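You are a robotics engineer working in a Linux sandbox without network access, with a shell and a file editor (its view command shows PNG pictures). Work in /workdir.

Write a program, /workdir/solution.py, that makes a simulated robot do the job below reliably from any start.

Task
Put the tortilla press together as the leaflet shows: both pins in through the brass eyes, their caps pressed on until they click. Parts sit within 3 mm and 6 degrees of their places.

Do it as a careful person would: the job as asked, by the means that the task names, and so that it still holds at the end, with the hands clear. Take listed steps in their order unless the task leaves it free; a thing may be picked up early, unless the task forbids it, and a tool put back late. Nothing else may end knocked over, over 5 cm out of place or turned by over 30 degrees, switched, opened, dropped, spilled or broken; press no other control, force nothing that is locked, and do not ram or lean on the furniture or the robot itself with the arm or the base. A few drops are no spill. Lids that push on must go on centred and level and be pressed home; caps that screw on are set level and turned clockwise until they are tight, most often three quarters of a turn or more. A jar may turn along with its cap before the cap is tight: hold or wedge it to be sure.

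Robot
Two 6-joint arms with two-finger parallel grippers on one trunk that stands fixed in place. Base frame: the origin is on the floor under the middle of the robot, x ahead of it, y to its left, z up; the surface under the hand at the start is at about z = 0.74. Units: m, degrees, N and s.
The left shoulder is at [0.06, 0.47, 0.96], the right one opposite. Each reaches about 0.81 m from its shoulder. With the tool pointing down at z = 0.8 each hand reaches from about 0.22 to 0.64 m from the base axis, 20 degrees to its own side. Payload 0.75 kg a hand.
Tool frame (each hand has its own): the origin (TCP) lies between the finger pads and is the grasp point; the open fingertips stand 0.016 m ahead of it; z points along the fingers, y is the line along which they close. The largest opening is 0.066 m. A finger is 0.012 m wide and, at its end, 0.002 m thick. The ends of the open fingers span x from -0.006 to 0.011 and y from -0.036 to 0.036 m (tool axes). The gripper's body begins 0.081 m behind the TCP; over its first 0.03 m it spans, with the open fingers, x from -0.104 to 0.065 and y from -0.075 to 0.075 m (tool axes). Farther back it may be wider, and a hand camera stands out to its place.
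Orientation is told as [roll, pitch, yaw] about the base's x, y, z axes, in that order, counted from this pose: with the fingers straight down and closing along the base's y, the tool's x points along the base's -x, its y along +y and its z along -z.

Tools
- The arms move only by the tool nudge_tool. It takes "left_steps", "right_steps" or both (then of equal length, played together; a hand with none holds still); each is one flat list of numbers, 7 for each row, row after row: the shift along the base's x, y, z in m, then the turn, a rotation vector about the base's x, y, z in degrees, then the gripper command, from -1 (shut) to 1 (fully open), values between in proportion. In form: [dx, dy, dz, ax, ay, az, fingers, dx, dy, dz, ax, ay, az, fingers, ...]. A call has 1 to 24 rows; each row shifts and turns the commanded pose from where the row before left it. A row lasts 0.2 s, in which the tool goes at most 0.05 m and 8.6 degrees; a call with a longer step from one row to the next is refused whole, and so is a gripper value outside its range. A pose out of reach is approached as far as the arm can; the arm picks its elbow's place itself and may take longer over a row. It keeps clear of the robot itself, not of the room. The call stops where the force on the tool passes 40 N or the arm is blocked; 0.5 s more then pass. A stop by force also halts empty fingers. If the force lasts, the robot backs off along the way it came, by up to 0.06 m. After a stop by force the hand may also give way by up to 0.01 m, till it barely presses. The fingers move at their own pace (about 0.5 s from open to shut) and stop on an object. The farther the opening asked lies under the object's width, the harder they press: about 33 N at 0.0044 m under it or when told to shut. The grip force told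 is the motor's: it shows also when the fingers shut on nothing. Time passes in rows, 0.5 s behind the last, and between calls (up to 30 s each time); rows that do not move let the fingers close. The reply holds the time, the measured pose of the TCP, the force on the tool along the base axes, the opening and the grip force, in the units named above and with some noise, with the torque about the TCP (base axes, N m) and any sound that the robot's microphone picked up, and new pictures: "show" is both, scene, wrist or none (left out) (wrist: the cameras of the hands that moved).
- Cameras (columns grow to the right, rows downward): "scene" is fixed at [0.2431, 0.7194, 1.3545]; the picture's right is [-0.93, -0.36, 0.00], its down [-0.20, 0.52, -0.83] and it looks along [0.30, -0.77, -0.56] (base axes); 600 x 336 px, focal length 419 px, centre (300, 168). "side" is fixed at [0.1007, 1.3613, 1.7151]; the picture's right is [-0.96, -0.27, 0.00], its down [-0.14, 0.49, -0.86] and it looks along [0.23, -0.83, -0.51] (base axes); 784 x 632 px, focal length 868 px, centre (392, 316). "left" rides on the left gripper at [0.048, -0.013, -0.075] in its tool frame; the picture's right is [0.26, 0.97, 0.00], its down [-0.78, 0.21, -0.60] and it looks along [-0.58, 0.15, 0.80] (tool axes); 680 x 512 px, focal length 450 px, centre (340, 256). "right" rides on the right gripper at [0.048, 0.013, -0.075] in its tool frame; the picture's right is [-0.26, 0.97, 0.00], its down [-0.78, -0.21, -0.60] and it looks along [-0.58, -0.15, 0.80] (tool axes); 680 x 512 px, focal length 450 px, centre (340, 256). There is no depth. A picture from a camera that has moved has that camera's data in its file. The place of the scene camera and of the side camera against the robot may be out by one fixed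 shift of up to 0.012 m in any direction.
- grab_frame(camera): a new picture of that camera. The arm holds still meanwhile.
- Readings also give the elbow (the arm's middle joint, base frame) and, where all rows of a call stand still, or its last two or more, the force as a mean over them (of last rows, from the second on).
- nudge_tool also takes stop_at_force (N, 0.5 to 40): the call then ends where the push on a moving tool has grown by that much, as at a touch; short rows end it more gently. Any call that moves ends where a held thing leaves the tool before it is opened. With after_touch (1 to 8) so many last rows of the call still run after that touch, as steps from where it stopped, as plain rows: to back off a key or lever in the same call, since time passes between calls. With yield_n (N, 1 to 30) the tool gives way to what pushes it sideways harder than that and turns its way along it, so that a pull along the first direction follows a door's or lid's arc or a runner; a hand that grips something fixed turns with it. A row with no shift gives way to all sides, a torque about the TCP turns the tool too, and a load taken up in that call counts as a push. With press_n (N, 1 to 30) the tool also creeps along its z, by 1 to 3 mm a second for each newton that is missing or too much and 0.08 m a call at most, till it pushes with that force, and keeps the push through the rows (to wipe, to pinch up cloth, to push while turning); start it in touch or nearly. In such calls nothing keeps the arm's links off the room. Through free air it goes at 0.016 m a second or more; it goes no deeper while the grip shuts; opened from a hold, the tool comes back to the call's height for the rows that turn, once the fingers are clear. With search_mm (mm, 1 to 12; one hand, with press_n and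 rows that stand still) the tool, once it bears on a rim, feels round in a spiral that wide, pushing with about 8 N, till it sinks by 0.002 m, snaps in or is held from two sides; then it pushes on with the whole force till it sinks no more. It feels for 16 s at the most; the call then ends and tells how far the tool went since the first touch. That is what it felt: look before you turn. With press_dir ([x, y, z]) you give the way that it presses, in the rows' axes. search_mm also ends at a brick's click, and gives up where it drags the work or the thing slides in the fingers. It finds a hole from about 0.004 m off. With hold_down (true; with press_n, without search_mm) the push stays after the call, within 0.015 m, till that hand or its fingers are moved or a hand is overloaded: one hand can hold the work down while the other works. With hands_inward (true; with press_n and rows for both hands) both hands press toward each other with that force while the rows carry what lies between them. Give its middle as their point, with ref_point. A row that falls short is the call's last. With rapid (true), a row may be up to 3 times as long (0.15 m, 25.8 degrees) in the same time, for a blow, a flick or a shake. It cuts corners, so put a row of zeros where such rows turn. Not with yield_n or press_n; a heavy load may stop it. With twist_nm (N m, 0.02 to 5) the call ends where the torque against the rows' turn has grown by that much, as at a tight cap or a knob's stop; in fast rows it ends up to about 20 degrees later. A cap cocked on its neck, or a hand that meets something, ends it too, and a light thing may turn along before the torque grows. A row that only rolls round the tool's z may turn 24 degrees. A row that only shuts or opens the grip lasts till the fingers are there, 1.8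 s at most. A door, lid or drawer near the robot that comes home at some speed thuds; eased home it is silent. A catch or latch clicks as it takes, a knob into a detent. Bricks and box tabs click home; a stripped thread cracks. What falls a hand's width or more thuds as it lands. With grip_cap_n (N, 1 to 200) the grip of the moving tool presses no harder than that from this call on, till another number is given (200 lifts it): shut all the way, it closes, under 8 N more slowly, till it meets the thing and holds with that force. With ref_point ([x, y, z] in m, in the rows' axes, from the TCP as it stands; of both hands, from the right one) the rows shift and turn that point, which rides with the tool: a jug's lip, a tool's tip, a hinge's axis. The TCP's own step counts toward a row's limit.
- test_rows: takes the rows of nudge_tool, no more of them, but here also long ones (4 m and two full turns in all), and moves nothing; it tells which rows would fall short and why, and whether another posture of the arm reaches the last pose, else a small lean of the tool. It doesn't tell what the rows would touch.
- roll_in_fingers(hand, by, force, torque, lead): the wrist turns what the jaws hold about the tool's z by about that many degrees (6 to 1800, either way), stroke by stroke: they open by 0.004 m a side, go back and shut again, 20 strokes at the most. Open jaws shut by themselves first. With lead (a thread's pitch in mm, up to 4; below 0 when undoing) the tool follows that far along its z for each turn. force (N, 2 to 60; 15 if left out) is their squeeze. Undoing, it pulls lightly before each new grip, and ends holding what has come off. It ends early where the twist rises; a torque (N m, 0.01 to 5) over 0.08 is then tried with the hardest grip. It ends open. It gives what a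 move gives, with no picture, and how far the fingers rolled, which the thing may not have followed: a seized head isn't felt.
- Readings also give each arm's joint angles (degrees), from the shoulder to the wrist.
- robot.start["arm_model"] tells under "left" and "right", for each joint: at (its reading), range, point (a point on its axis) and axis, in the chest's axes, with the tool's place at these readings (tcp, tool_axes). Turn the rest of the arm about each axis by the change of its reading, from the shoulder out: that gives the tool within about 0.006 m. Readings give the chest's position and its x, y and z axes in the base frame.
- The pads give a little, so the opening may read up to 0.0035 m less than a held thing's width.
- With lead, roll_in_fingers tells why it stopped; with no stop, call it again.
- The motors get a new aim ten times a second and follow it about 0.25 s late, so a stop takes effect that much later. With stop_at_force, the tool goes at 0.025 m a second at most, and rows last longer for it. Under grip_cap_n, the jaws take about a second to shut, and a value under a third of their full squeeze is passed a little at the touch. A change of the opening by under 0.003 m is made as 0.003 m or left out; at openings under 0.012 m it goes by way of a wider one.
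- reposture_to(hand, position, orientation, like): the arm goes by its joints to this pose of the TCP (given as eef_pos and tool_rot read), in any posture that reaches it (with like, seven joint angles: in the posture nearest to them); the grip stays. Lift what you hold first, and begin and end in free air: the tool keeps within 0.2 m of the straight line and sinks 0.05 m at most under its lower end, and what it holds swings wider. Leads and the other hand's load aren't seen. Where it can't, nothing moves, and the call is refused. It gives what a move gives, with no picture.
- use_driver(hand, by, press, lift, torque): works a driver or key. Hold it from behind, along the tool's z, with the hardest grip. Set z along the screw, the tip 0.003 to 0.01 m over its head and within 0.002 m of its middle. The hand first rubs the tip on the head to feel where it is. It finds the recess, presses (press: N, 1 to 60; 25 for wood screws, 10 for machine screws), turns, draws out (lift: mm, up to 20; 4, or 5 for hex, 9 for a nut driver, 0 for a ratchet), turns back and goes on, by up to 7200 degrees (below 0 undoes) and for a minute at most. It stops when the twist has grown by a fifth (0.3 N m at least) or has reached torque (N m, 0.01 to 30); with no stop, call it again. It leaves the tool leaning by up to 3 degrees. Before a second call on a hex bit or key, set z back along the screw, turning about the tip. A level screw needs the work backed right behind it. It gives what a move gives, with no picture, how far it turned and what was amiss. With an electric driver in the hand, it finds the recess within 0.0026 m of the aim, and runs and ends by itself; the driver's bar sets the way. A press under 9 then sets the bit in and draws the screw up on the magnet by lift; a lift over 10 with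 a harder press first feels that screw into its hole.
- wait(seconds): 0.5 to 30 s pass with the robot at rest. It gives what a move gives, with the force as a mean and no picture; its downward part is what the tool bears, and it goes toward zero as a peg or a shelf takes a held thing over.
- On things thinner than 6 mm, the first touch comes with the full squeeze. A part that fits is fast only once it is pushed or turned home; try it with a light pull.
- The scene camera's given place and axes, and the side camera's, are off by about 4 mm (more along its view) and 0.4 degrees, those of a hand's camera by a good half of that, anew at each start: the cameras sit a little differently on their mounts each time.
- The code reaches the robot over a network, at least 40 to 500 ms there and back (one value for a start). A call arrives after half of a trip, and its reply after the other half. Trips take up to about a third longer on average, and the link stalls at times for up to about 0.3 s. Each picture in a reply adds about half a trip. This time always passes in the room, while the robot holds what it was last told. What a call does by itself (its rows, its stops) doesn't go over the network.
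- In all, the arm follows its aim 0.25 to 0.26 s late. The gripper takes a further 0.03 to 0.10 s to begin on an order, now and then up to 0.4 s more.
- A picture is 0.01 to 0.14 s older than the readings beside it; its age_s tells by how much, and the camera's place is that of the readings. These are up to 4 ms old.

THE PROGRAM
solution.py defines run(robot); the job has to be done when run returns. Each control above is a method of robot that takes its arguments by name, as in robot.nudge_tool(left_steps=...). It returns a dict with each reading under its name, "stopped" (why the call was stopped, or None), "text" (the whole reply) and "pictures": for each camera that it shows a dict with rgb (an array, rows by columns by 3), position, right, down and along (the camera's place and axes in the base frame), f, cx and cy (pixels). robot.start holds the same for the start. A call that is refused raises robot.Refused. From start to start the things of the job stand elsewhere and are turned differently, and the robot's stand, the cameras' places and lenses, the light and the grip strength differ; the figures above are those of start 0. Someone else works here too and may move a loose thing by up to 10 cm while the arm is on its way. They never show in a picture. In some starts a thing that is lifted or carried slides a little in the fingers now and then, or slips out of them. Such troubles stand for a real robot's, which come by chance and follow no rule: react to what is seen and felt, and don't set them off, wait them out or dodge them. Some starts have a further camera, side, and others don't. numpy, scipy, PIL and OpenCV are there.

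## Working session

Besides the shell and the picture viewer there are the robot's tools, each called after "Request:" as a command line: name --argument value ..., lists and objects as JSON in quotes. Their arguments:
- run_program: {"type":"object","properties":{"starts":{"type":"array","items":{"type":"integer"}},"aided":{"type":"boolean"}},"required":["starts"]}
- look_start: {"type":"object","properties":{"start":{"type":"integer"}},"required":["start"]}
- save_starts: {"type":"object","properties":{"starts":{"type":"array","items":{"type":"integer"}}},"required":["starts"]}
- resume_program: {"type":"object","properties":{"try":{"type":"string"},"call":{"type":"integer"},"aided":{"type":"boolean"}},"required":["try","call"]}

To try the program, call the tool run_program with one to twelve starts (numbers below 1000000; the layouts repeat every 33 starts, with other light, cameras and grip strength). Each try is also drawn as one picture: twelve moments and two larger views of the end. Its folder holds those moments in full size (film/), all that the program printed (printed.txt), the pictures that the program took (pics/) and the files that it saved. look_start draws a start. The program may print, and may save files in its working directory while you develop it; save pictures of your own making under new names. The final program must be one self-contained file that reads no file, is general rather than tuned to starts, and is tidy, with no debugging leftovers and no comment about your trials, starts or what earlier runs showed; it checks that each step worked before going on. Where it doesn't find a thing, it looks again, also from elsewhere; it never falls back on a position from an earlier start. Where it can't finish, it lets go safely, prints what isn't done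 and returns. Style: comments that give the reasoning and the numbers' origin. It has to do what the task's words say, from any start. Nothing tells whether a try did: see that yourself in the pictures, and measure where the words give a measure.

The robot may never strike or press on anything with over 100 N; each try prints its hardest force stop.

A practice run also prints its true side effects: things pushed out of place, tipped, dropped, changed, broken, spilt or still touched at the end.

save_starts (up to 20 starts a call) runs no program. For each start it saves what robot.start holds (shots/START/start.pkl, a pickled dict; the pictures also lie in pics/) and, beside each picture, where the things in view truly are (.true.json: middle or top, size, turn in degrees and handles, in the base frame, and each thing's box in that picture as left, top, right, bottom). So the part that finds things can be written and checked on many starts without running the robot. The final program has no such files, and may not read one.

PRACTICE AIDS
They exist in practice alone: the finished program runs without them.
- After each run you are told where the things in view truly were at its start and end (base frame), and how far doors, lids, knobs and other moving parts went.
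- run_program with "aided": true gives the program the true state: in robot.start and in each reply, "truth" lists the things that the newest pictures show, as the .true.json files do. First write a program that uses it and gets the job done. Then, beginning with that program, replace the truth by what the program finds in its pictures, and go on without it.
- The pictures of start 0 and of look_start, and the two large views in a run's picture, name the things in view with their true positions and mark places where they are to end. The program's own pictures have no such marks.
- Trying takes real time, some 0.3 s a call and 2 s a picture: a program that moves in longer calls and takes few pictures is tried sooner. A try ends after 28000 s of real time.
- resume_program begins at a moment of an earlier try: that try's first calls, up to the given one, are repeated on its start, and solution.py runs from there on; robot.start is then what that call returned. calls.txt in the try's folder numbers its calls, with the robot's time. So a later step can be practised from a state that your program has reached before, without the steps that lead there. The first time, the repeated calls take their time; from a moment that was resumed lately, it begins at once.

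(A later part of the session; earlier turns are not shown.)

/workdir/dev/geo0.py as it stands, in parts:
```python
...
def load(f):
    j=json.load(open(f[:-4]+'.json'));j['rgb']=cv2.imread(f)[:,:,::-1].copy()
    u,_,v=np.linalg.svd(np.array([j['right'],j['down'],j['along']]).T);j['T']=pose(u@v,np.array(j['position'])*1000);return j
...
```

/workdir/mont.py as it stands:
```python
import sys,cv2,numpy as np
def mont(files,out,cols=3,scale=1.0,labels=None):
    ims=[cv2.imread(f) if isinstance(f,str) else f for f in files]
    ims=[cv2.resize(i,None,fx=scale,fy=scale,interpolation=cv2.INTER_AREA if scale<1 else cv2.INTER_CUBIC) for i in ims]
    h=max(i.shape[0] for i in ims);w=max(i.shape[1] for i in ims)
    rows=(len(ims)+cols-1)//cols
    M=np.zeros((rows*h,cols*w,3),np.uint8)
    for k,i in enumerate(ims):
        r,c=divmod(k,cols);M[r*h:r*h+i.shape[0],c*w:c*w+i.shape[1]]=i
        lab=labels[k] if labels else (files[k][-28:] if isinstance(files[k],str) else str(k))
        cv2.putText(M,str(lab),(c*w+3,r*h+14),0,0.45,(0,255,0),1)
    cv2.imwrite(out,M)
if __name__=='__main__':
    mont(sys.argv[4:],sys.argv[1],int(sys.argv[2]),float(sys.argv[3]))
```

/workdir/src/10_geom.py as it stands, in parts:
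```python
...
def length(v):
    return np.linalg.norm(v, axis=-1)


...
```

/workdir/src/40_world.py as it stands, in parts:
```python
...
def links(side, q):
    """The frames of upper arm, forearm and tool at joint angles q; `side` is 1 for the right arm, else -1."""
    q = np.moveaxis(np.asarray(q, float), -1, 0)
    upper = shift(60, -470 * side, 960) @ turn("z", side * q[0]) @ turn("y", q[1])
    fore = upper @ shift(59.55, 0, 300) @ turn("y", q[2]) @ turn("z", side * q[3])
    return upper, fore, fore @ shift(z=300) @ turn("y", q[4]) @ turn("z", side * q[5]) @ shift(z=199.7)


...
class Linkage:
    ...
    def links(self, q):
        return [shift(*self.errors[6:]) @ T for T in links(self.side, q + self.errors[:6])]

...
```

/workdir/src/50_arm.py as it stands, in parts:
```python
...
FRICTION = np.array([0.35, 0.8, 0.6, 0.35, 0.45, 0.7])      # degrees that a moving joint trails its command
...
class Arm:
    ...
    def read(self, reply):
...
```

Request:
run_program --starts '[35,39,44,46,54,55,56,42]' --aided true

```text
start 35: the program ran to its end; ended at 326 s after 195 calls; force stops 0; side effects: none; picture: runs/009_start35/film.png
truly, at the start (base frame, m): press base middle [0.495, -0.09, 0.805], turned 15.0 degrees; top plate middle [0.49, 0.192, 0.772], turned -89.0 degrees; brass wear block middle [0.598, -0.269, 0.766], turned 47.0 degrees; walnut lever middle [0.315, -0.309, 0.765], turned -175.0 degrees; red-headed pivot pin middle [0.476, -0.296, 0.762], turned 173.0 degrees; red-headed pivot pin middle [0.401, -0.297, 0.762], turned 173.0 degrees; red pin cap middle [0.325, 0.235, 0.762], turned 175.0 degrees; red pin cap middle [0.326, 0.145, 0.762], turned 175.0 degrees; grey prep board middle [0.448, -0.033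, 0.752], turned -89.0 degrees
truly, at the end (base frame, m): press base middle [0.495, -0.09, 0.805], turned 15.0 degrees; top plate middle [0.49, 0.192, 0.772], turned -89.0 degrees; brass wear block middle [0.598, -0.269, 0.766], turned 47.0 degrees; walnut lever middle [0.315, -0.309, 0.765], turned -175.0 degrees; red-headed pivot pin middle [0.476, -0.296, 0.762], turned 173.0 degrees; red-headed pivot pin middle [0.401, -0.297, 0.762], turned 173.0 degrees; red pin cap middle [0.325, 0.235, 0.762], turned 175.0 degrees; red pin cap middle [0.326, 0.145, 0.762], turned 175.0 degrees; grey prep board middle [0.448, -0.033, 0.752], turned -89.0 degrees; red tape gun middle [0.524, 0.519, 0.769], turned 10.0 degrees
left [  8.88 -23.72 107.66  30.11  59.95 102.58] 0.1503751277923584
right [ 15.48 -15.38 105.55  32.94  64.35  71.82] 0.14848113059997559
left [ 26.42  12.81  69.01  24.16  70.6  114.57] 0.11015772819519043
right [20.36  6.38 85.44 39.7  74.72 85.61] 0.14092326164245605
cmd [ 35.51   6.75 118.63  36.03  33.17 -61.11] q [ 35.09   6.62 119.37  37.8   34.05 -62.91]
1
right_joint angles: [35.1, 3.2, 0.0, 119.3, 36.2, 33.4, -61.5]
right_elbow: [0.122, -0.4262, 1.2561]
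chest position: [-0.0, 0.0, 0.96]
chest axes: [[1.0, 0.0, 0.0], [0.0, 1.0, 0.0], [0.0, 0.0, 1.0]] [-0.42  1.42  0.69  0.17  0.22 -0.36]
[-0.22  0.5  -0.5  -0.8   0.33  0.27]
[0.32 1.01 1.27 0.02 0.19 0.57]
[0.29 0.91 1.5  0.42 0.43 0.05]
[ 0.04  0.11  0.51 -0.15 -0.25  0.13]
[[-0.46 -0.12  0.73  1.75  0.73 -0.96]
 [ 0.18  0.48  0.38  0.66  0.14 -0.11]]

start 39: the program ran to its end; ended at 362 s after 196 calls; force stops 0; side effects: none; picture: runs/009_start39/film.png
truly, at the start (base frame, m): press base middle [0.439, 0.05, 0.805], turned 90.0 degrees; top plate middle [0.49, 0.29, 0.772], turned -89.0 degrees; brass wear block middle [0.536, -0.124, 0.764], turned 122.0 degrees; walnut lever middle [0.458, -0.086, 0.765], turned -89.0 degrees; red-headed pivot pin middle [0.482, -0.198, 0.762], turned 173.0 degrees; red-headed pivot pin middle [0.407, -0.2, 0.762], turned 173.0 degrees; red pin cap middle [0.323, 0.331, 0.762], turned 176.0 degrees; red pin cap middle [0.326, 0.241, 0.762], turned 176.0 degrees; grey prep board middle [0.45, 0.064, 0.752], turned -89.0 degrees
truly, at the end (base frame, m): press base middle [0.439, 0.05, 0.805], turned 90.0 degrees; top plate middle [0.49, 0.29, 0.772], turned -89.0 degrees; brass wear block middle [0.536, -0.124, 0.764], turned 122.0 degrees; walnut lever middle [0.458, -0.086, 0.765], turned -89.0 degrees; red-headed pivot pin middle [0.482, -0.198, 0.762], turned 173.0 degrees; red-headed pivot pin middle [0.407, -0.2, 0.762], turned 173.0 degrees; red pin cap middle [0.323, 0.331, 0.762], turned 176.0 degrees; red pin cap middle [0.326, 0.241, 0.762], turned 176.0 degrees; grey prep board middle [0.45, 0.064, 0.752], turned -89.0 degrees; press leaflet middle [0.786, 0.057, 0.873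], turned -95.0 degrees
left [  25.28   -8.65   95.93  -10.15   61.6  -141.17] 0.14790916442871094
right [ 15.45 -15.68 105.94  32.98  64.29  71.74] 0.12667083740234375
left [  33.08   17.5    65.76  -14.91   74.85 -136.79] 0.10258173942565918
right [20.36  6.08 85.95 39.73 74.56 85.48] 0.14247775077819824
cmd [ 35.58   6.48 119.45  35.81  31.88 -61.37] q [ 34.93   6.17 119.47  36.14  34.44 -61.76]
_joint angles: [35.2, 2.9, 0.0, 119.4, 35.5, 32.4, -61.4]
right_elbow: [0.121, -0.4271, 1.2571]
chest position: [0.0001, 0.0001, 0.9601]
chest axes: [[1.0, 0.0, 0.0], [0.0, 1.0, 0.0], [0.0, 0.0, 1.0]] [-0.39  1.42 -0.04 -0.24  0.55 -0.09]
[-0.31  0.42 -0.02 -0.28  0.19  0.  ]
[ 0.52  1.26  1.08 -0.48 -0.03  0.56]
[ 0.2   1.17  1.39  0.35  0.04 -0.27]
[-0.25  0.1   0.48 -0.13  0.11 -0.27]
[[-0.66 -0.1   0.02  1.06  1.94 -0.25]
 [ 0.14  0.48  0.54  0.55  0.37 -0.03]]

start 44: the program ran to its end; ended at 340 s after 195 calls; force stops 0; side effects: none; picture: runs/009_start44/film.png
truly, at the start (base frame, m): press base middle [0.556, -0.14, 0.805], turned 93.0 degrees; top plate middle [0.594, 0.132, 0.772], turned -17.0 degrees; brass wear block middle [0.621, -0.346, 0.766], turned 45.0 degrees; walnut lever middle [0.555, -0.271, 0.765], turned -92.0 degrees; red-headed pivot pin middle [0.572, -0.384, 0.762], turned 170.0 degrees; red-headed pivot pin middle [0.497, -0.381, 0.762], turned 170.0 degrees; red pin cap middle [0.448, 0.154, 0.762], turned 172.0 degrees; red pin cap middle [0.444, 0.064, 0.762], turned 172.0 degrees; grey prep board middle [0.557, -0.121, 0.752], turned -92.0 degrees
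truly, at the end (base frame, m): press base middle [0.556, -0.14, 0.805], turned 93.0 degrees; top plate middle [0.594, 0.132, 0.772], turned -17.0 degrees; brass wear block middle [0.621, -0.346, 0.766], turned 45.0 degrees; walnut lever middle [0.555, -0.271, 0.765], turned -92.0 degrees; red-headed pivot pin middle [0.572, -0.384, 0.762], turned 170.0 degrees; red-headed pivot pin middle [0.497, -0.381, 0.762], turned 170.0 degrees; red pin cap middle [0.448, 0.154, 0.762], turned 172.0 degrees; red pin cap middle [0.444, 0.064, 0.762], turned 172.0 degrees; grey prep board middle [0.557, -0.121, 0.752], turned -92.0 degrees; red tape gun middle [0.624, 0.419, 0.769], turned 10.0 degrees
truly, parts that move: brown carton right bottom flap turns from 90 (shut) to 0 (open) degrees: -0 at the start, -0 to -0 on the way, -0 at the end; brown carton back bottom flap turns from 90 (shut) to 0 (open) degrees: 0 at the start, 0 to 0 on the way, 0 at the end
left [  8.95 -23.62 107.48  30.05  59.98 102.69] 0.13449311256408691
right [ 15.4  -15.63 105.78  32.97  64.4   71.76] 0.08997511863708496
left [ 26.44  12.94  68.75  24.13  70.71 114.66] 0.10154962539672852
right [20.33  6.15 85.71 39.71 74.71 85.56] 0.14524197578430176
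cmd [ 35.31   6.71 118.77  36.02  33.12 -61.18] q [ 34.77   6.65 119.8   37.99  33.65 -63.23]
right_joint angles: [34.9, 3.2, 0.0, 119.7, 36.2, 33.3, -61.4]
right_elbow: [0.1221, -0.4259, 1.256]
chest position: [0.0, 0.0001, 0.96]
chest axes: [[1.0, 0.0, 0.0], [0.0, 1.0, 0.0], [0.0, 0.0, 1.0]] [-0.45  1.46  0.93  0.3   0.15 -0.38]
[-0.2   0.25  0.29 -0.22 -0.03  0.03]
[ 0.41  1.25  0.92 -0.25  0.2   0.62]
[ 0.26  1.23  0.97 -0.15  0.5   0.59]
[ 0.03  0.08  0.05 -0.83 -0.04  0.41]
[[-0.54  0.29  0.54  1.71  0.71 -1.26]
 [ 0.23  0.56  0.48  0.5   0.24 -0.03]]

start 46: the program ran to its end; ended at 339 s after 195 calls; force stops 0; side effects: none; picture: runs/009_start46/film.png
truly, at the start (base frame, m): press base middle [0.489, -0.09, 0.805], turned -79.0 degrees; top plate middle [0.55, 0.14, 0.772], turned -90.0 degrees; brass wear block middle [0.7, -0.179, 0.76], turned -78.0 degrees; walnut lever middle [0.509, -0.235, 0.765], turned -90.0 degrees; red-headed pivot pin middle [0.53, -0.348, 0.762], turned 172.0 degrees; red-headed pivot pin middle [0.455, -0.348, 0.762], turned 172.0 degrees; red pin cap middle [0.385, 0.185, 0.762], turned 175.0 degrees; red pin cap middle [0.385, 0.095, 0.762], turned 175.0 degrees; grey prep board middle [0.505, -0.085, 0.752], turned -90.0 degrees
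truly, at the end (base frame, m): press base middle [0.489, -0.09, 0.805], turned -79.0 degrees; top plate middle [0.55, 0.14, 0.772], turned -90.0 degrees; brass wear block middle [0.7, -0.179, 0.76], turned -78.0 degrees; walnut lever middle [0.509, -0.235, 0.765], turned -90.0 degrees; red-headed pivot pin middle [0.53, -0.348, 0.762], turned 172.0 degrees; red-headed pivot pin middle [0.455, -0.348, 0.762], turned 172.0 degrees; red pin cap middle [0.385, 0.185, 0.762], turned 175.0 degrees; red pin cap middle [0.385, 0.095, 0.762], turned 175.0 degrees; grey prep board middle [0.505, -0.085, 0.752], turned -90.0 degrees; red tape gun middle [0.574, 0.419, 0.769], turned 10.0 degrees
left [ 2.93 11.31 71.47 40.72 96.54 66.82] 0.14426755905151367
right [ 15.46 -15.43 105.63  32.96  64.34  71.79] 0.1364881992340088
left [ 26.4   12.86  68.94  24.17  70.63 114.57] 0.11719179153442383
right [20.36  6.34 85.55 39.71 74.67 85.57] 0.21162843704223633
cmd [ 35.58   6.59 118.98  35.74  32.65 -61.03] q [ 34.99   6.56 119.36  37.04  34.41 -62.05]
ght_joint angles: [35.2, 3.0, 0.0, 119.4, 35.5, 33.2, -60.9]
right_elbow: [0.1218, -0.427, 1.2561]
chest position: [-0.0002, -0.0, 0.96]
chest axes: [[1.0, 0.0, 0.0], [0.0, 1.0, 0.0], [0.0, 0.0, 1.0]] [-0.42  1.43  0.43 -0.14  0.47  0.15]
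[-0.47  0.44  0.11  0.09 -0.13 -0.48]
[ 0.08  1.44  1.08  0.04  0.16 -0.06]
[ 0.22  1.54  1.    0.1   0.19 -0.19]
[-0.33  0.41  0.15 -0.09  0.2  -0.53]
[[-0.51  0.17  0.32  1.76  1.08 -1.19]
 [ 0.23  0.52  0.52  0.48  0.29 -0.05]]

start 54: the program ran to its end; ended at 331 s after 195 calls; force stops 0; side effects: none; picture: runs/009_start54/film.png
truly, at the start (base frame, m): press base middle [0.493, -0.086, 0.805], turned -94.0 degrees; top plate middle [0.525, 0.161, 0.772], turned -11.0 degrees; brass wear block middle [0.638, -0.385, 0.752], turned 30.0 degrees; walnut lever middle [0.319, -0.386, 0.765], turned -175.0 degrees; red-headed pivot pin middle [0.472, -0.349, 0.762], turned 171.0 degrees; red-headed pivot pin middle [0.397, -0.348, 0.762], turned 171.0 degrees; red pin cap middle [0.332, 0.185, 0.762], turned 174.0 degrees; red pin cap middle [0.331, 0.095, 0.762], turned 174.0 degrees; grey prep board middle [0.45, -0.086, 0.752], turned -91.0 degrees
truly, at the end (base frame, m): press base middle [0.493, -0.086, 0.805], turned -94.0 degrees; top plate middle [0.525, 0.161, 0.772], turned -11.0 degrees; brass wear block middle [0.638, -0.385, 0.752], turned 30.0 degrees; walnut lever middle [0.319, -0.386, 0.765], turned -175.0 degrees; red-headed pivot pin middle [0.472, -0.349, 0.762], turned 171.0 degrees; red-headed pivot pin middle [0.397, -0.348, 0.762], turned 171.0 degrees; red pin cap middle [0.332, 0.185, 0.762], turned 174.0 degrees; red pin cap middle [0.331, 0.095, 0.762], turned 174.0 degrees; grey prep board middle [0.45, -0.086, 0.752], turned -91.0 degrees; red tape gun middle [0.524, 0.419, 0.769], turned 10.0 degrees; press leaflet middle [0.801, -0.133, 0.873], turned -81.0 degrees
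truly, parts that move: brown carton right bottom flap turns from 90 (shut) to 0 (open) degrees: -0 at the start, -0 to -0 on the way, -0 at the end; brown carton back bottom flap turns from 90 (shut) to 0 (open) degrees: 0 at the start, 0 to 0 on the way, 0 at the end; brown carton back wall turns from 90 (shut) to 0 (open) degrees: 178 at the start, 178 to 178 on the way, 178 at the end; brown carton right top flap turns from 90 (shut) to 0 (open) degrees: -0 at the start, -0 to -0 on the way, -0 at the end
left [  8.65 -23.72 107.59  30.24  60.13 102.38] 0.16518807411193848
right [ 15.16 -15.63 105.83  33.08  64.49  71.5 ] 0.16593360900878906
left [ 26.3   12.82  68.9   24.2   70.73 114.51] 0.08765912055969238
right [20.14  6.1  85.88 39.76 74.73 85.34] 0.11548137664794922
cmd [ 35.31   6.8  118.75  35.81  32.5  -61.36] q [ 35.02   6.29 119.74  36.59  33.81 -62.2 ]
t_joint angles: [35.1, 3.2, 0.0, 119.6, 35.5, 32.9, -61.0]
right_elbow: [0.1229, -0.426, 1.2559]
chest position: [-0.0001, -0.0, 0.9598]
chest axes: [[1.0, 0.0, 0.0], [0.0, 1.0, 0.0], [0.0, 0.0, 1.0]] [-0.25  1.45  0.91 -0.15  0.28  0.19]
[-0.22  0.35 -0.45 -0.62  0.39  0.15]
[ 0.3   1.75  0.15 -0.9   0.51  0.84]
[ 0.18  1.66  0.62 -0.22  0.21  0.23]
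[ 0.01  0.66 -0.02 -0.18 -0.39  0.11]
[[-0.44  0.03  0.43  1.45  1.   -1.08]
 [ 0.21  0.48  0.49  0.45  0.41  0.07]]

start 55: the program ran to its end; ended at 349 s after 195 calls; force stops 0; side effects: none; picture: runs/009_start55/film.png
truly, at the start (base frame, m): press base middle [0.488, 0.02, 0.805], turned 0.0 degrees; top plate middle [0.545, 0.287, 0.772], turned 10.0 degrees; brass wear block middle [0.692, -0.271, 0.766], turned -125.0 degrees; walnut lever middle [0.415, -0.261, 0.765], turned 18.0 degrees; red-headed pivot pin middle [0.584, -0.251, 0.762], turned 174.0 degrees; red-headed pivot pin middle [0.509, -0.253, 0.762], turned 174.0 degrees; red pin cap middle [0.424, 0.278, 0.762], turned 176.0 degrees; red pin cap middle [0.427, 0.188, 0.762], turned 176.0 degrees; grey prep board middle [0.552, 0.011, 0.752], turned -88.0 degrees
truly, at the end (base frame, m): press base middle [0.488, 0.02, 0.805], turned 0.0 degrees; top plate middle [0.545, 0.287, 0.772], turned 10.0 degrees; brass wear block middle [0.692, -0.271, 0.766], turned -125.0 degrees; walnut lever middle [0.415, -0.261, 0.765], turned 18.0 degrees; red-headed pivot pin middle [0.584, -0.251, 0.762], turned 174.0 degrees; red-headed pivot pin middle [0.509, -0.253, 0.762], turned 174.0 degrees; red pin cap middle [0.424, 0.278, 0.762], turned 176.0 degrees; red pin cap middle [0.427, 0.188, 0.762], turned 176.0 degrees; grey prep board middle [0.552, 0.011, 0.752], turned -88.0 degrees
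left [  8.86 -23.62 107.49  30.1   60.02 102.6 ] 0.15056514739990234
right [ 15.33 -15.61 105.91  33.04  64.32  71.61] 0.10583281517028809
left [ 26.41  12.94  68.74  24.15  70.73 114.63] 0.11556148529052734
right [20.31  6.12 85.9  39.74 74.6  85.44] 0.15128493309020996
cmd [ 35.46   6.7  119.05  35.72  32.38 -61.36] q [ 34.96   6.51 119.43  36.4   34.18 -61.88]
ht_joint angles: [35.2, 3.3, 0.0, 119.4, 35.5, 32.9, -61.3]
right_elbow: [0.1231, -0.426, 1.256]
chest position: [-0.0001, -0.0, 0.9599]
chest axes: [[1.0, 0.0, 0.0], [0.0, 1.0, 0.0], [0.0, 0.0, 1.0]] [-0.31  1.59  0.38 -0.11  0.45 -0.04]
[-0.06  0.14  0.16 -0.58 -0.1   0.01]
[0.3  1.12 1.08 0.05 0.24 0.66]
[ 0.29  1.21  1.26 -0.15 -0.03  0.39]
[-0.08  0.41  0.09 -0.3   0.01 -0.18]
[[-0.51  0.1   0.25  1.45  1.52 -0.86]
 [ 0.18  0.54  0.53  0.47  0.54  0.07]]

start 56: the program ran to its end; ended at 337 s after 195 calls; force stops 0; side effects: none; picture: runs/009_start56/film.png
truly, at the start (base frame, m): press base middle [0.503, 0.042, 0.805], turned 85.0 degrees; top plate middle [0.567, 0.306, 0.772], turned -113.0 degrees; brass wear block middle [0.699, -0.141, 0.752], turned -174.0 degrees; walnut lever middle [0.515, -0.099, 0.765], turned -92.0 degrees; red-headed pivot pin middle [0.533, -0.212, 0.762], turned 170.0 degrees; red-headed pivot pin middle [0.458, -0.21, 0.762], turned 170.0 degrees; red pin cap middle [0.403, 0.324, 0.762], turned 173.0 degrees; red pin cap middle [0.401, 0.234, 0.762], turned 173.0 degrees; grey prep board middle [0.516, 0.051, 0.752], turned -92.0 degrees
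truly, at the end (base frame, m): press base middle [0.503, 0.042, 0.805], turned 85.0 degrees; top plate middle [0.567, 0.306, 0.772], turned -113.0 degrees; brass wear block middle [0.699, -0.141, 0.752], turned -174.0 degrees; walnut lever middle [0.515, -0.099, 0.765], turned -92.0 degrees; red-headed pivot pin middle [0.533, -0.212, 0.762], turned 170.0 degrees; red-headed pivot pin middle [0.458, -0.21, 0.762], turned 170.0 degrees; red pin cap middle [0.403, 0.324, 0.762], turned 173.0 degrees; red pin cap middle [0.401, 0.234, 0.762], turned 173.0 degrees; grey prep board middle [0.516, 0.051, 0.752], turned -92.0 degrees
left [  8.74 -23.53 107.37  30.17  60.11 102.5 ] 0.1326451301574707
right [ 15.43 -15.65 105.9   32.98  64.3   71.73] 0.17854952812194824
left [ 26.34  13.03  68.55  24.17  70.84 114.6 ] 0.11365056037902832
right [20.31  6.09 85.92 39.74 74.61 85.45] 0.09869265556335449
cmd [ 35.46   6.57 119.7   35.94  31.75 -61.07] q [ 34.84   6.38 119.43  36.53  34.48 -61.54]
right_joint angles: [35.1, 2.9, 0.0, 119.8, 36.0, 31.9, -61.3]
right_elbow: [0.1211, -0.427, 1.2569]
chest position: [-0.0, 0.0, 0.9601]
chest axes: [[1.0, 0.0, 0.0], [0.0, 1.0, 0.0], [0.0, 0.0, 1.0]] [-0.36  1.32  0.15  0.23  0.14 -0.28]
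[-0.13  0.02  0.26 -0.4  -0.11 -0.08]
[ 0.25  1.39  1.01 -0.18  0.04  0.43]
[ 0.23  1.22  1.14 -0.64  0.18  0.44]
[-0.18  0.3   0.05 -0.25 -0.08  0.  ]
[[-0.59  0.12 -0.59  0.83  2.28 -0.06]
 [ 0.16  0.55  0.61  0.58  0.52 -0.05]]

start 42: the program ran to its end; ended at 304 s after 196 calls; force stops 0; side effects: none; picture: runs/009_start42/film.png
truly, at the start (base frame, m): press base middle [0.575, 0.036, 0.805], turned -74.0 degrees; top plate middle [0.595, 0.307, 0.772], turned 4.0 degrees; brass wear block middle [0.629, -0.279, 0.766], turned -164.0 degrees; walnut lever middle [0.397, 0.01, 0.765], turned -177.0 degrees; red-headed pivot pin middle [0.58, -0.248, 0.762], turned 172.0 degrees; red-headed pivot pin middle [0.505, -0.248, 0.762], turned 172.0 degrees; red pin cap middle [0.435, 0.285, 0.762], turned 175.0 degrees; red pin cap middle [0.435, 0.195, 0.762], turned 175.0 degrees; grey prep board middle [0.555, 0.015, 0.752], turned -90.0 degrees
truly, at the end (base frame, m): press base middle [0.575, 0.036, 0.805], turned -74.0 degrees; top plate middle [0.595, 0.307, 0.772], turned 4.0 degrees; brass wear block middle [0.629, -0.279, 0.766], turned -164.0 degrees; walnut lever middle [0.397, 0.01, 0.765], turned -177.0 degrees; red-headed pivot pin middle [0.58, -0.248, 0.762], turned 172.0 degrees; red-headed pivot pin middle [0.505, -0.248, 0.762], turned 172.0 degrees; red pin cap middle [0.435, 0.285, 0.762], turned 175.0 degrees; red pin cap middle [0.435, 0.195, 0.762], turned 175.0 degrees; grey prep board middle [0.555, 0.015, 0.752], turned -90.0 degrees
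left [  25.44   -8.55   95.77  -10.24   61.69 -141.  ] 0.11130166053771973
right [ 15.24 -15.55 105.68  33.03  64.5   71.63] 0.23353028297424316
left [  33.17   17.66   65.46  -14.94   75.01 -136.74] 0.1126551628112793
right [20.21  6.22 85.64 39.73 74.78 85.47] 0.11446642875671387
cmd [ 35.43   6.48 119.3   35.99  32.47 -61.51] q [ 34.94   6.28 119.44  36.86  34.38 -62.22]
t_joint angles: [35.0, 2.9, 0.0, 119.4, 36.1, 32.9, -62.0]
right_elbow: [0.1211, -0.427, 1.2569]
chest position: [-0.0, -0.0002, 0.9601]
chest axes: [[1.0, 0.0, 0.0], [0.0, 1.0, 0.0], [0.0, 0.0, 1.0]] [-0.44  1.34  0.16  0.11  0.35 -0.44]
[-0.16  0.33  0.29  0.03 -0.07 -0.2 ]
[ 0.16  1.11  0.99 -0.31  0.18  0.52]
[ 0.16  1.21  0.96 -0.12  0.55  0.08]
[-0.24  0.34  0.   -0.5   0.01  0.05]
[[-0.13  0.04 -0.14  0.51  1.47  0.57]
 [ 0.15  0.49  0.56  0.69  0.44  0.01]]
```

```bash
cd /workdir && cat > /tmp/t.py <<'E'
exec(open('/workdir/dev/lib.py').read())
ims=[]
for st,h,tg in((35,'right',540),(46,'left',540),(55,'right',380)):
    start,views,log=pickle.load(open(f'runs/009_start{st}/log.pkl','rb'))
    Lg=[l for l in log if l[0]==h and l[1][0]==tg];mode=np.array([l[2] for l in Lg]);c0,q0,c1,q1=(np.array([l[i] for l in Lg]) for i in(3,4,5,6))
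    for j in range(6):
        im=np.full((300,300,3),255,np.uint8);x=c1[:,j]-q0[:,j];x-=np.median(c1[:,j]-q1[:,j]);y=q1[:,j]-q0[:,j];sc=150/(2.2*FRICTION[j])
        for g in np.arange(-2,2.01,.25): cv2.line(im,(int(150+g*sc),0),(int(150+g*sc),300),(220,)*3 if g%1 else (140,)*3);cv2.line(im,(0,int(150+g*sc)),(300,int(150+g*sc)),(220,)*3 if g%1 else (140,)*3)
        for a,b,m in zip(x,y,mode): cv2.circle(im,(int(150+a*sc),int(150-b*sc)),2,[(0,0,0),(0,160,0),(0,0,255)][m],-1)
        ims.append(im)
mont(ims,'tmp/m1.png',6,1)
E
OMP_NUM_THREADS=1 python3 /tmp/t.py
```

```text
(no output)
```

View /workdir/tmp/m1.png

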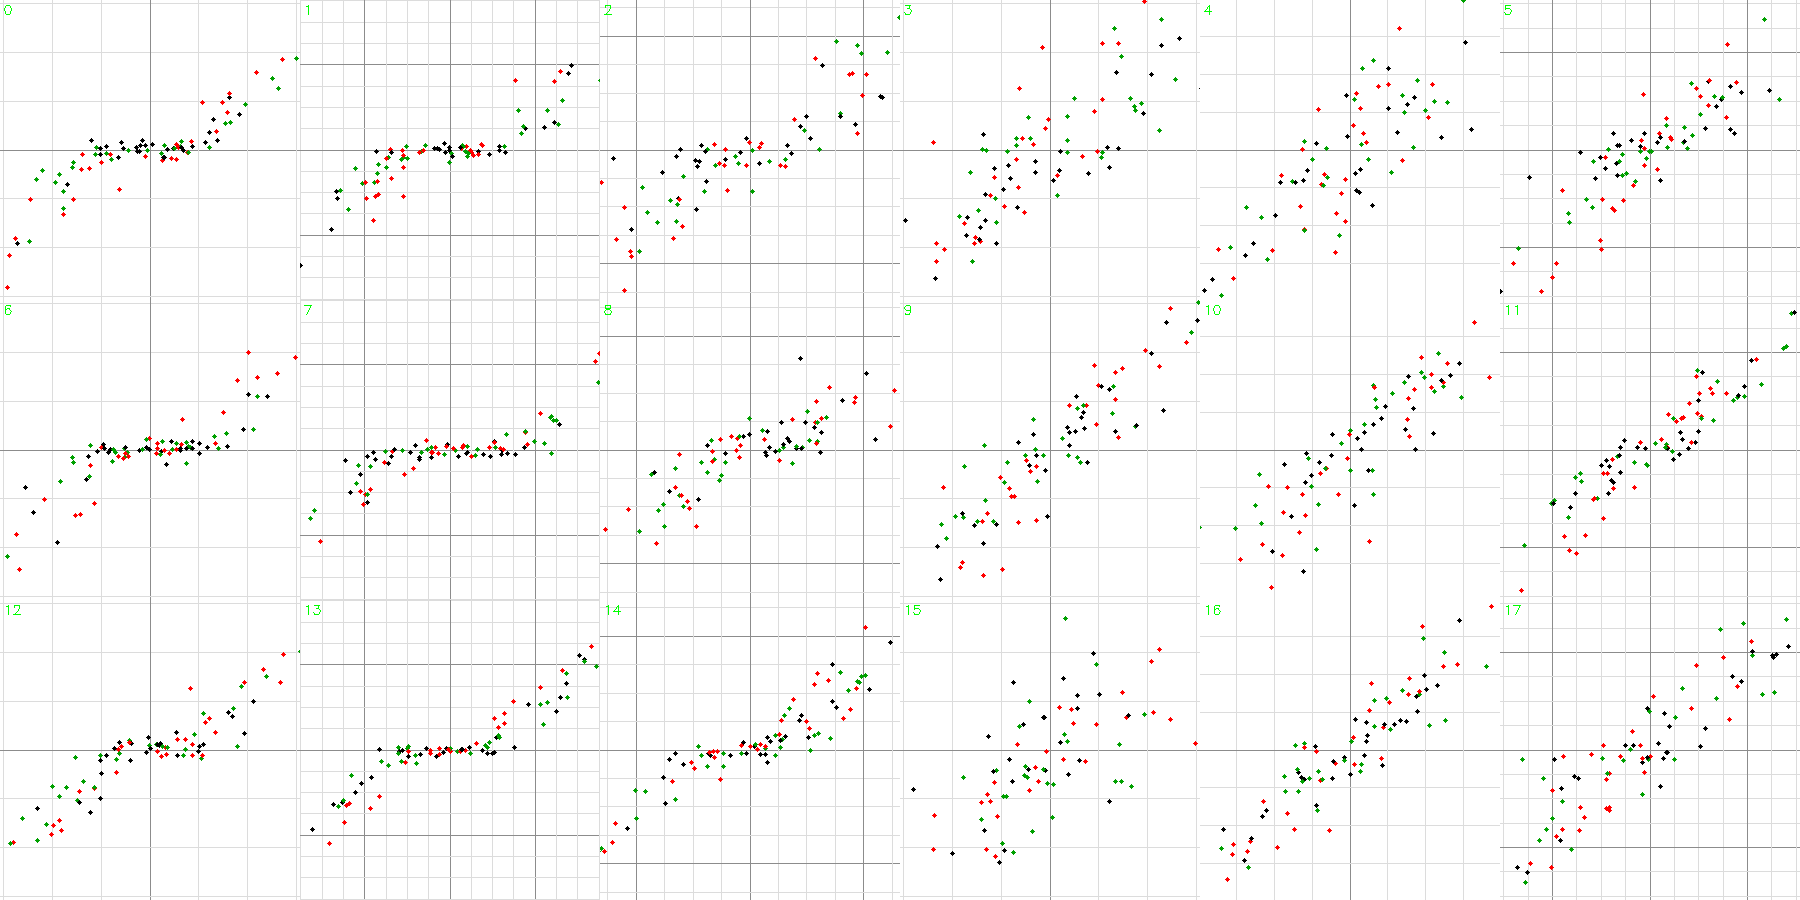

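```bash
cd /workdir && cat > /tmp/t.py <<'E'
exec(open('/workdir/dev/lib.py').read())
ims=[]
for st,h,tg in((35,'right',540),(55,'right',380)):
  start,views,log=pickle.load(open(f'runs/009_start{st}/log.pkl','rb'))
  Lg=[l for l in log if l[0]==h and l[1][0]==tg];mode=np.array([l[2] for l in Lg]);c0,q0,c1,q1=(np.array([l[i] for l in Lg]) for i in(3,4,5,6))
  for kind in (0,1):
    for j in range(6):
        im=np.full((250,320,3),255,np.uint8);y=q1[:,j]-c1[:,j];y-=y.mean();x=np.arange(90.) if kind==0 else q1[:,j];x=(x-x.min())/np.ptp(x)*310+5;d=q1[:,j]-q0[:,j];sc=110
        for g in np.arange(-2,2.01,.25): cv2.line(im,(0,int(125+g*sc)),(320,int(125+g*sc)),(220,)*3 if g%1 else (140,)*3)
        for a,b,m in zip(x,y,d): cv2.circle(im,(int(a),int(125-b*sc)),2,(0,0,255) if m>.1 else (255,0,0) if m<-.1 else (150,150,150),-1)
        cv2.rectangle(im,(0,0),(319,249),0);ims.append(im)
mont(ims,'tmp/m1.png',6,1)
E
OMP_NUM_THREADS=1 python3 /tmp/t.py
```

```text
(no output)
```

View /workdir/tmp/m1.png

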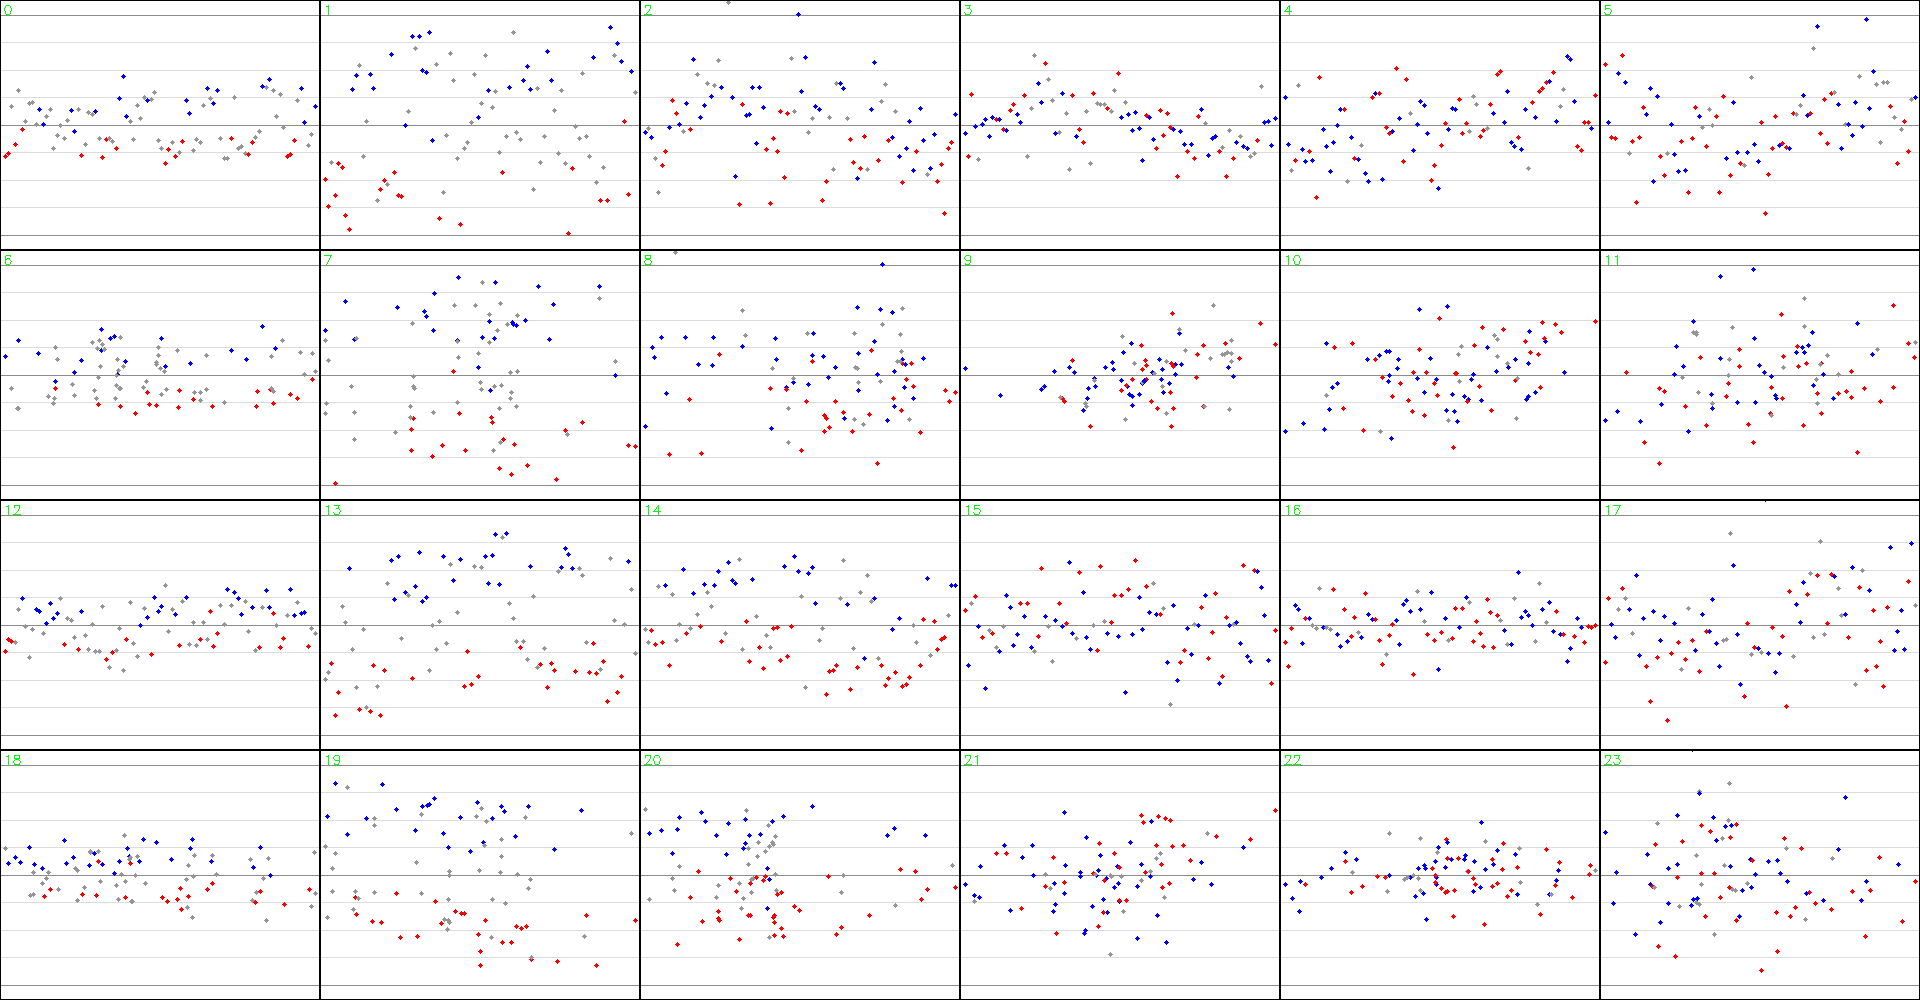

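```bash
cd /workdir && cat > /tmp/t.py <<'E'
exec(open('/workdir/dev/lib.py').read())
for tg in (540,380):
  XS=[];YS=[];DQ=[];C=[]
  for f in glob.glob('runs/009_*/log.pkl'):
    start,views,log=pickle.load(open(f,'rb'))
    for h in('left','right'):
        Lg=[l for l in log if l[0]==h and l[1][0]==tg];mode=np.array([l[2] for l in Lg]);c0,q0,c1,q1=(np.array([l[i] for l in Lg]) for i in(3,4,5,6))
        m=(q1-c1).mean(0);XS.append(np.c_[c1-c0,q0-c0-m,mode]);YS.append(q1-c1-m);DQ.append(q1-q0)
  Xs,Ys,DQ=np.vstack(XS),np.vstack(YS),np.vstack(DQ)
  for mode in(0,1):
    k=Xs[:,-1]==mode
    print(tg,mode,'dq on [dc | lag before]')
    for j in range(6):
        A=Xs[k,:12];w=np.linalg.lstsq(A,DQ[k,j],rcond=None)[0];print(j,w[:6],w[6:],'res %.2f'%np.std(DQ[k,j]-A@w))
E
OMP_NUM_THREADS=1 python3 /tmp/t.py; sed -n 10,14p runs/009_start35/calls.txt | cut -c1-400
```

```text
540 0 dq on [dc | lag before]
0 [ 0.42 -0.02 -0.02 -0.03 -0.01 -0.  ] [-0.39 -0.02 -0.02 -0.01  0.01  0.08] res 0.10
1 [ 0.02  0.45  0.02 -0.01 -0.04  0.  ] [ 0.09 -0.48 -0.06  0.12  0.02  0.04] res 0.24
2 [ 0.02  0.05  0.65  0.03  0.03 -0.04] [ 0.08  0.   -0.45 -0.04 -0.09 -0.12] res 0.22
3 [-0.04  0.02  0.01  0.79  0.01  0.03] [-0.04 -0.01  0.05 -0.67 -0.05 -0.01] res 0.16
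4 [-0.05 -0.05 -0.06 -0.05  0.85 -0.03] [-0.05  0.03 -0.09 -0.11 -0.71 -0.01] res 0.22
5 [ 0.09 -0.03 -0.03  0.    0.03  0.66] [ 0.17 -0.01 -0.02 -0.06  0.04 -0.54] res 0.21
540 1 dq on [dc | lag before]
0 [0.55 0.   0.02 0.01 0.03 0.02] [-0.46 -0.04 -0.07 -0.   -0.08  0.01] res 0.10
1 [ 0.03  0.35 -0.03  0.07  0.   -0.04] [-0.02 -0.39 -0.1   0.06 -0.11 -0.02] res 0.18
2 [-0.03  0.09  0.65 -0.02  0.08  0.04] [-0.02 -0.04 -0.7   0.04 -0.11  0.01] res 0.21
3 [-0.01 -0.    0.01  0.79  0.02 -0.  ] [-0.08  0.    0.02 -0.79 -0.05 -0.03] res 0.17
4 [-0.01 -0.06 -0.08 -0.01  0.81 -0.01] [ 0.07  0.05 -0.02  0.   -0.86  0.03] res 0.21
5 [ 0.08 -0.01 -0.01  0.03 -0.07  0.75] [ 0.11  0.03 -0.01 -0.17  0.06 -0.82] res 0.20
380 0 dq on [dc | lag before]
0 [ 0.54 -0.03 -0.01 -0.03 -0.01 -0.  ] [-0.45  0.04  0.02  0.02  0.04  0.03] res 0.12
1 [-0.06  0.49 -0.01 -0.02 -0.03  0.  ] [ 0.18 -0.5  -0.01 -0.08 -0.08 -0.16] res 0.18
2 [ 0.03 -0.    0.59 -0.07 -0.03  0.03] [-0.05 -0.12 -0.62  0.01 -0.14 -0.04] res 0.18
3 [ 0.02  0.03  0.01  0.87 -0.05  0.03] [-0.08 -0.01 -0.09 -0.93 -0.23 -0.17] res 0.27
4 [-0.08 -0.04 -0.03 -0.05  0.87 -0.  ] [-0.06  0.03  0.    0.01 -0.66  0.06] res 0.17
5 [ 0.02 -0.05 -0.04 -0.    0.11  0.75] [ 0.1   0.02  0.15 -0.02  0.2  -0.65] res 0.31
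380 1 dq on [dc | lag before]
0 [0.54 0.02 0.01 0.01 0.01 0.  ] [-0.63 -0.04  0.01  0.05  0.02  0.02] res 0.12
1 [ 0.    0.47 -0.04 -0.02 -0.04 -0.02] [ 0.01 -0.41  0.03  0.03  0.03  0.01] res 0.15
2 [ 0.03  0.06  0.64 -0.    0.04 -0.01] [-0.15  0.01 -0.7  -0.05 -0.09 -0.02] res 0.16
3 [-0.06  0.02  0.02  0.73 -0.04 -0.  ] [ 0.1   0.03 -0.03 -0.85 -0.13 -0.07] res 0.29
4 [-0.04 -0.06 -0.06 -0.01  0.82 -0.01] [ 0.    0.06 -0.02  0.06 -0.84  0.08] res 0.16
5 [ 0.06 -0.05 -0.04  0.15  0.02  0.81] [-0.12 -0.03  0.03 -0.09  0.1  -0.88] res 0.33
10 27.5 s nudge_tool
11 29.6 s nudge_tool
12 31.1 s nudge_tool
13 32.4 s nudge_tool
14 34.4 s nudge_tool
```

```bash
cd /workdir && cat > /tmp/t.py <<'E'
exec(open('/workdir/dev/lib.py').read())
from scipy.ndimage import uniform_filter1d
R=[]
for tg in (540,):
  for f in glob.glob('runs/009_*/log.pkl'):
    start,views,log=pickle.load(open(f,'rb'))
    for h in('left','right'):
        s=1 if h=='right' else -1
        Lg=[l for l in log if l[0]==h and l[1][0]==tg];mode=np.array([l[2] for l in Lg]);c0,q0,c1,q1=(np.array([l[i] for l in Lg]) for i in(3,4,5,6))
        lag=q1-c1;lag-=lag.mean(0);st=length(links(s,c1)[2][:,:3,3]-links(s,c0)[2][:,:3,3])
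        R.append(np.c_[st,lag,c1-c0,mode]);print(f[9:16],h,lag.std(0),'ac1',np.array([np.corrcoef(lag[1:,j],lag[:-1,j])[0,1] for j in (3,4,5)]),'ac8',np.array([np.corrcoef(lag[8:,j],lag[:-8,j])[0,1] for j in (3,4,5)]))
R=np.vstack(R)
for a,b in((0,5),(5,8),(8,12),(12,18),(18,50)): k=(R[:,0]>a)&(R[:,0]<b);print(a,k.sum(),R[k,1:7].std(0))
for j in(3,4,5):
  print(j,[('%.2f/%.2f'%(R[k,1+j].mean(),R[k,1+j].std())) for a,b in zip([-3,-.8,-.5,-.2,0,.2,.5,.8],[-.8,-.5,-.2,0,.2,.5,.8,3]) for k in [(R[:,7+j]>a)&(R[:,7+j]<b)&(R[:,-1]<2)]])
print(np.corrcoef(R[:,1:7].T))
E
OMP_NUM_THREADS=1 python3 /tmp/t.py
```

```text
start55 left [0.2  0.6  0.35 0.18 0.21 0.3 ] ac1 [0.11 0.36 0.09] ac8 [0.1  0.   0.07]
start55 right [0.17 0.59 0.31 0.2  0.2  0.27] ac1 [0.39 0.08 0.24] ac8 [ 0.17 -0.01  0.27]
start35 left [0.25 0.6  0.34 0.21 0.27 0.34] ac1 [0.47 0.47 0.37] ac8 [0.25 0.24 0.31]
start35 right [0.21 0.51 0.4  0.22 0.29 0.33] ac1 [0.32 0.36 0.27] ac8 [ 0.1  -0.04  0.15]
start56 left [0.23 0.6  0.31 0.18 0.22 0.32] ac1 [ 0.14 -0.15  0.28] ac8 [ 0.02 -0.15  0.01]
start56 right [0.19 0.6  0.33 0.21 0.21 0.29] ac1 [0.48 0.03 0.32] ac8 [ 0.29 -0.11  0.23]
start54 left [0.17 0.55 0.37 0.22 0.25 0.34] ac1 [0.38 0.11 0.27] ac8 [0.31 0.13 0.15]
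start54 right [0.19 0.56 0.42 0.19 0.26 0.27] ac1 [0.31 0.03 0.17] ac8 [0.04 0.1  0.22]
start44 left [0.2  0.57 0.35 0.2  0.23 0.32] ac1 [0.16 0.   0.22] ac8 [ 0.02 -0.01  0.03]
start44 right [0.21 0.6  0.32 0.17 0.21 0.24] ac1 [0.2  0.08 0.09] ac8 [ 0.13 -0.04  0.01]
start46 left [0.21 0.62 0.38 0.16 0.25 0.25] ac1 [0.02 0.4  0.11] ac8 [-0.2   0.3   0.11]
start46 right [0.22 0.6  0.36 0.19 0.24 0.24] ac1 [0.15 0.14 0.1 ] ac8 [0.19 0.06 0.15]
start39 left [0.19 0.59 0.35 0.17 0.25 0.25] ac1 [-0.03  0.26  0.18] ac8 [ 0.07 -0.07  0.15]
start39 right [0.22 0.59 0.37 0.17 0.27 0.27] ac1 [0.23 0.21 0.18] ac8 [ 0.14  0.13 -0.04]
start42 left [0.23 0.6  0.36 0.19 0.25 0.31] ac1 [0.3  0.33 0.23] ac8 [-0.05  0.09 -0.02]
start42 right [0.22 0.61 0.33 0.21 0.23 0.33] ac1 [0.41 0.32 0.24] ac8 [0.16 0.05 0.05]
0 248 [0.19 0.49 0.35 0.2  0.25 0.3 ]
5 418 [0.23 0.5  0.33 0.2  0.23 0.3 ]
8 371 [0.2  0.6  0.34 0.19 0.25 0.29]
12 255 [0.2  0.62 0.36 0.18 0.24 0.27]
18 148 [0.21 0.67 0.41 0.19 0.26 0.28]
3 ['0.20/0.15', '0.10/0.21', '0.08/0.19', '0.03/0.16', '-0.04/0.18', '-0.10/0.18', '-0.13/0.20', '-0.19/0.20']
4 ['0.15/0.23', '0.14/0.22', '0.03/0.24', '0.06/0.22', '-0.05/0.21', '-0.07/0.25', '-0.12/0.24', '-0.22/0.24']
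5 ['0.33/0.25', '0.25/0.23', '0.22/0.21', '0.03/0.23', '-0.01/0.21', '-0.18/0.21', '-0.31/0.23', '-0.28/0.23']
[[ 1.    0.08  0.04 -0.13  0.04  0.14]
 [ 0.08  1.   -0.27 -0.08  0.18  0.06]
 [ 0.04 -0.27  1.    0.25 -0.39 -0.17]
 [-0.13 -0.08  0.25  1.   -0.31 -0.54]
 [ 0.04  0.18 -0.39 -0.31  1.    0.27]
 [ 0.14  0.06 -0.17 -0.54  0.27  1.  ]]
```

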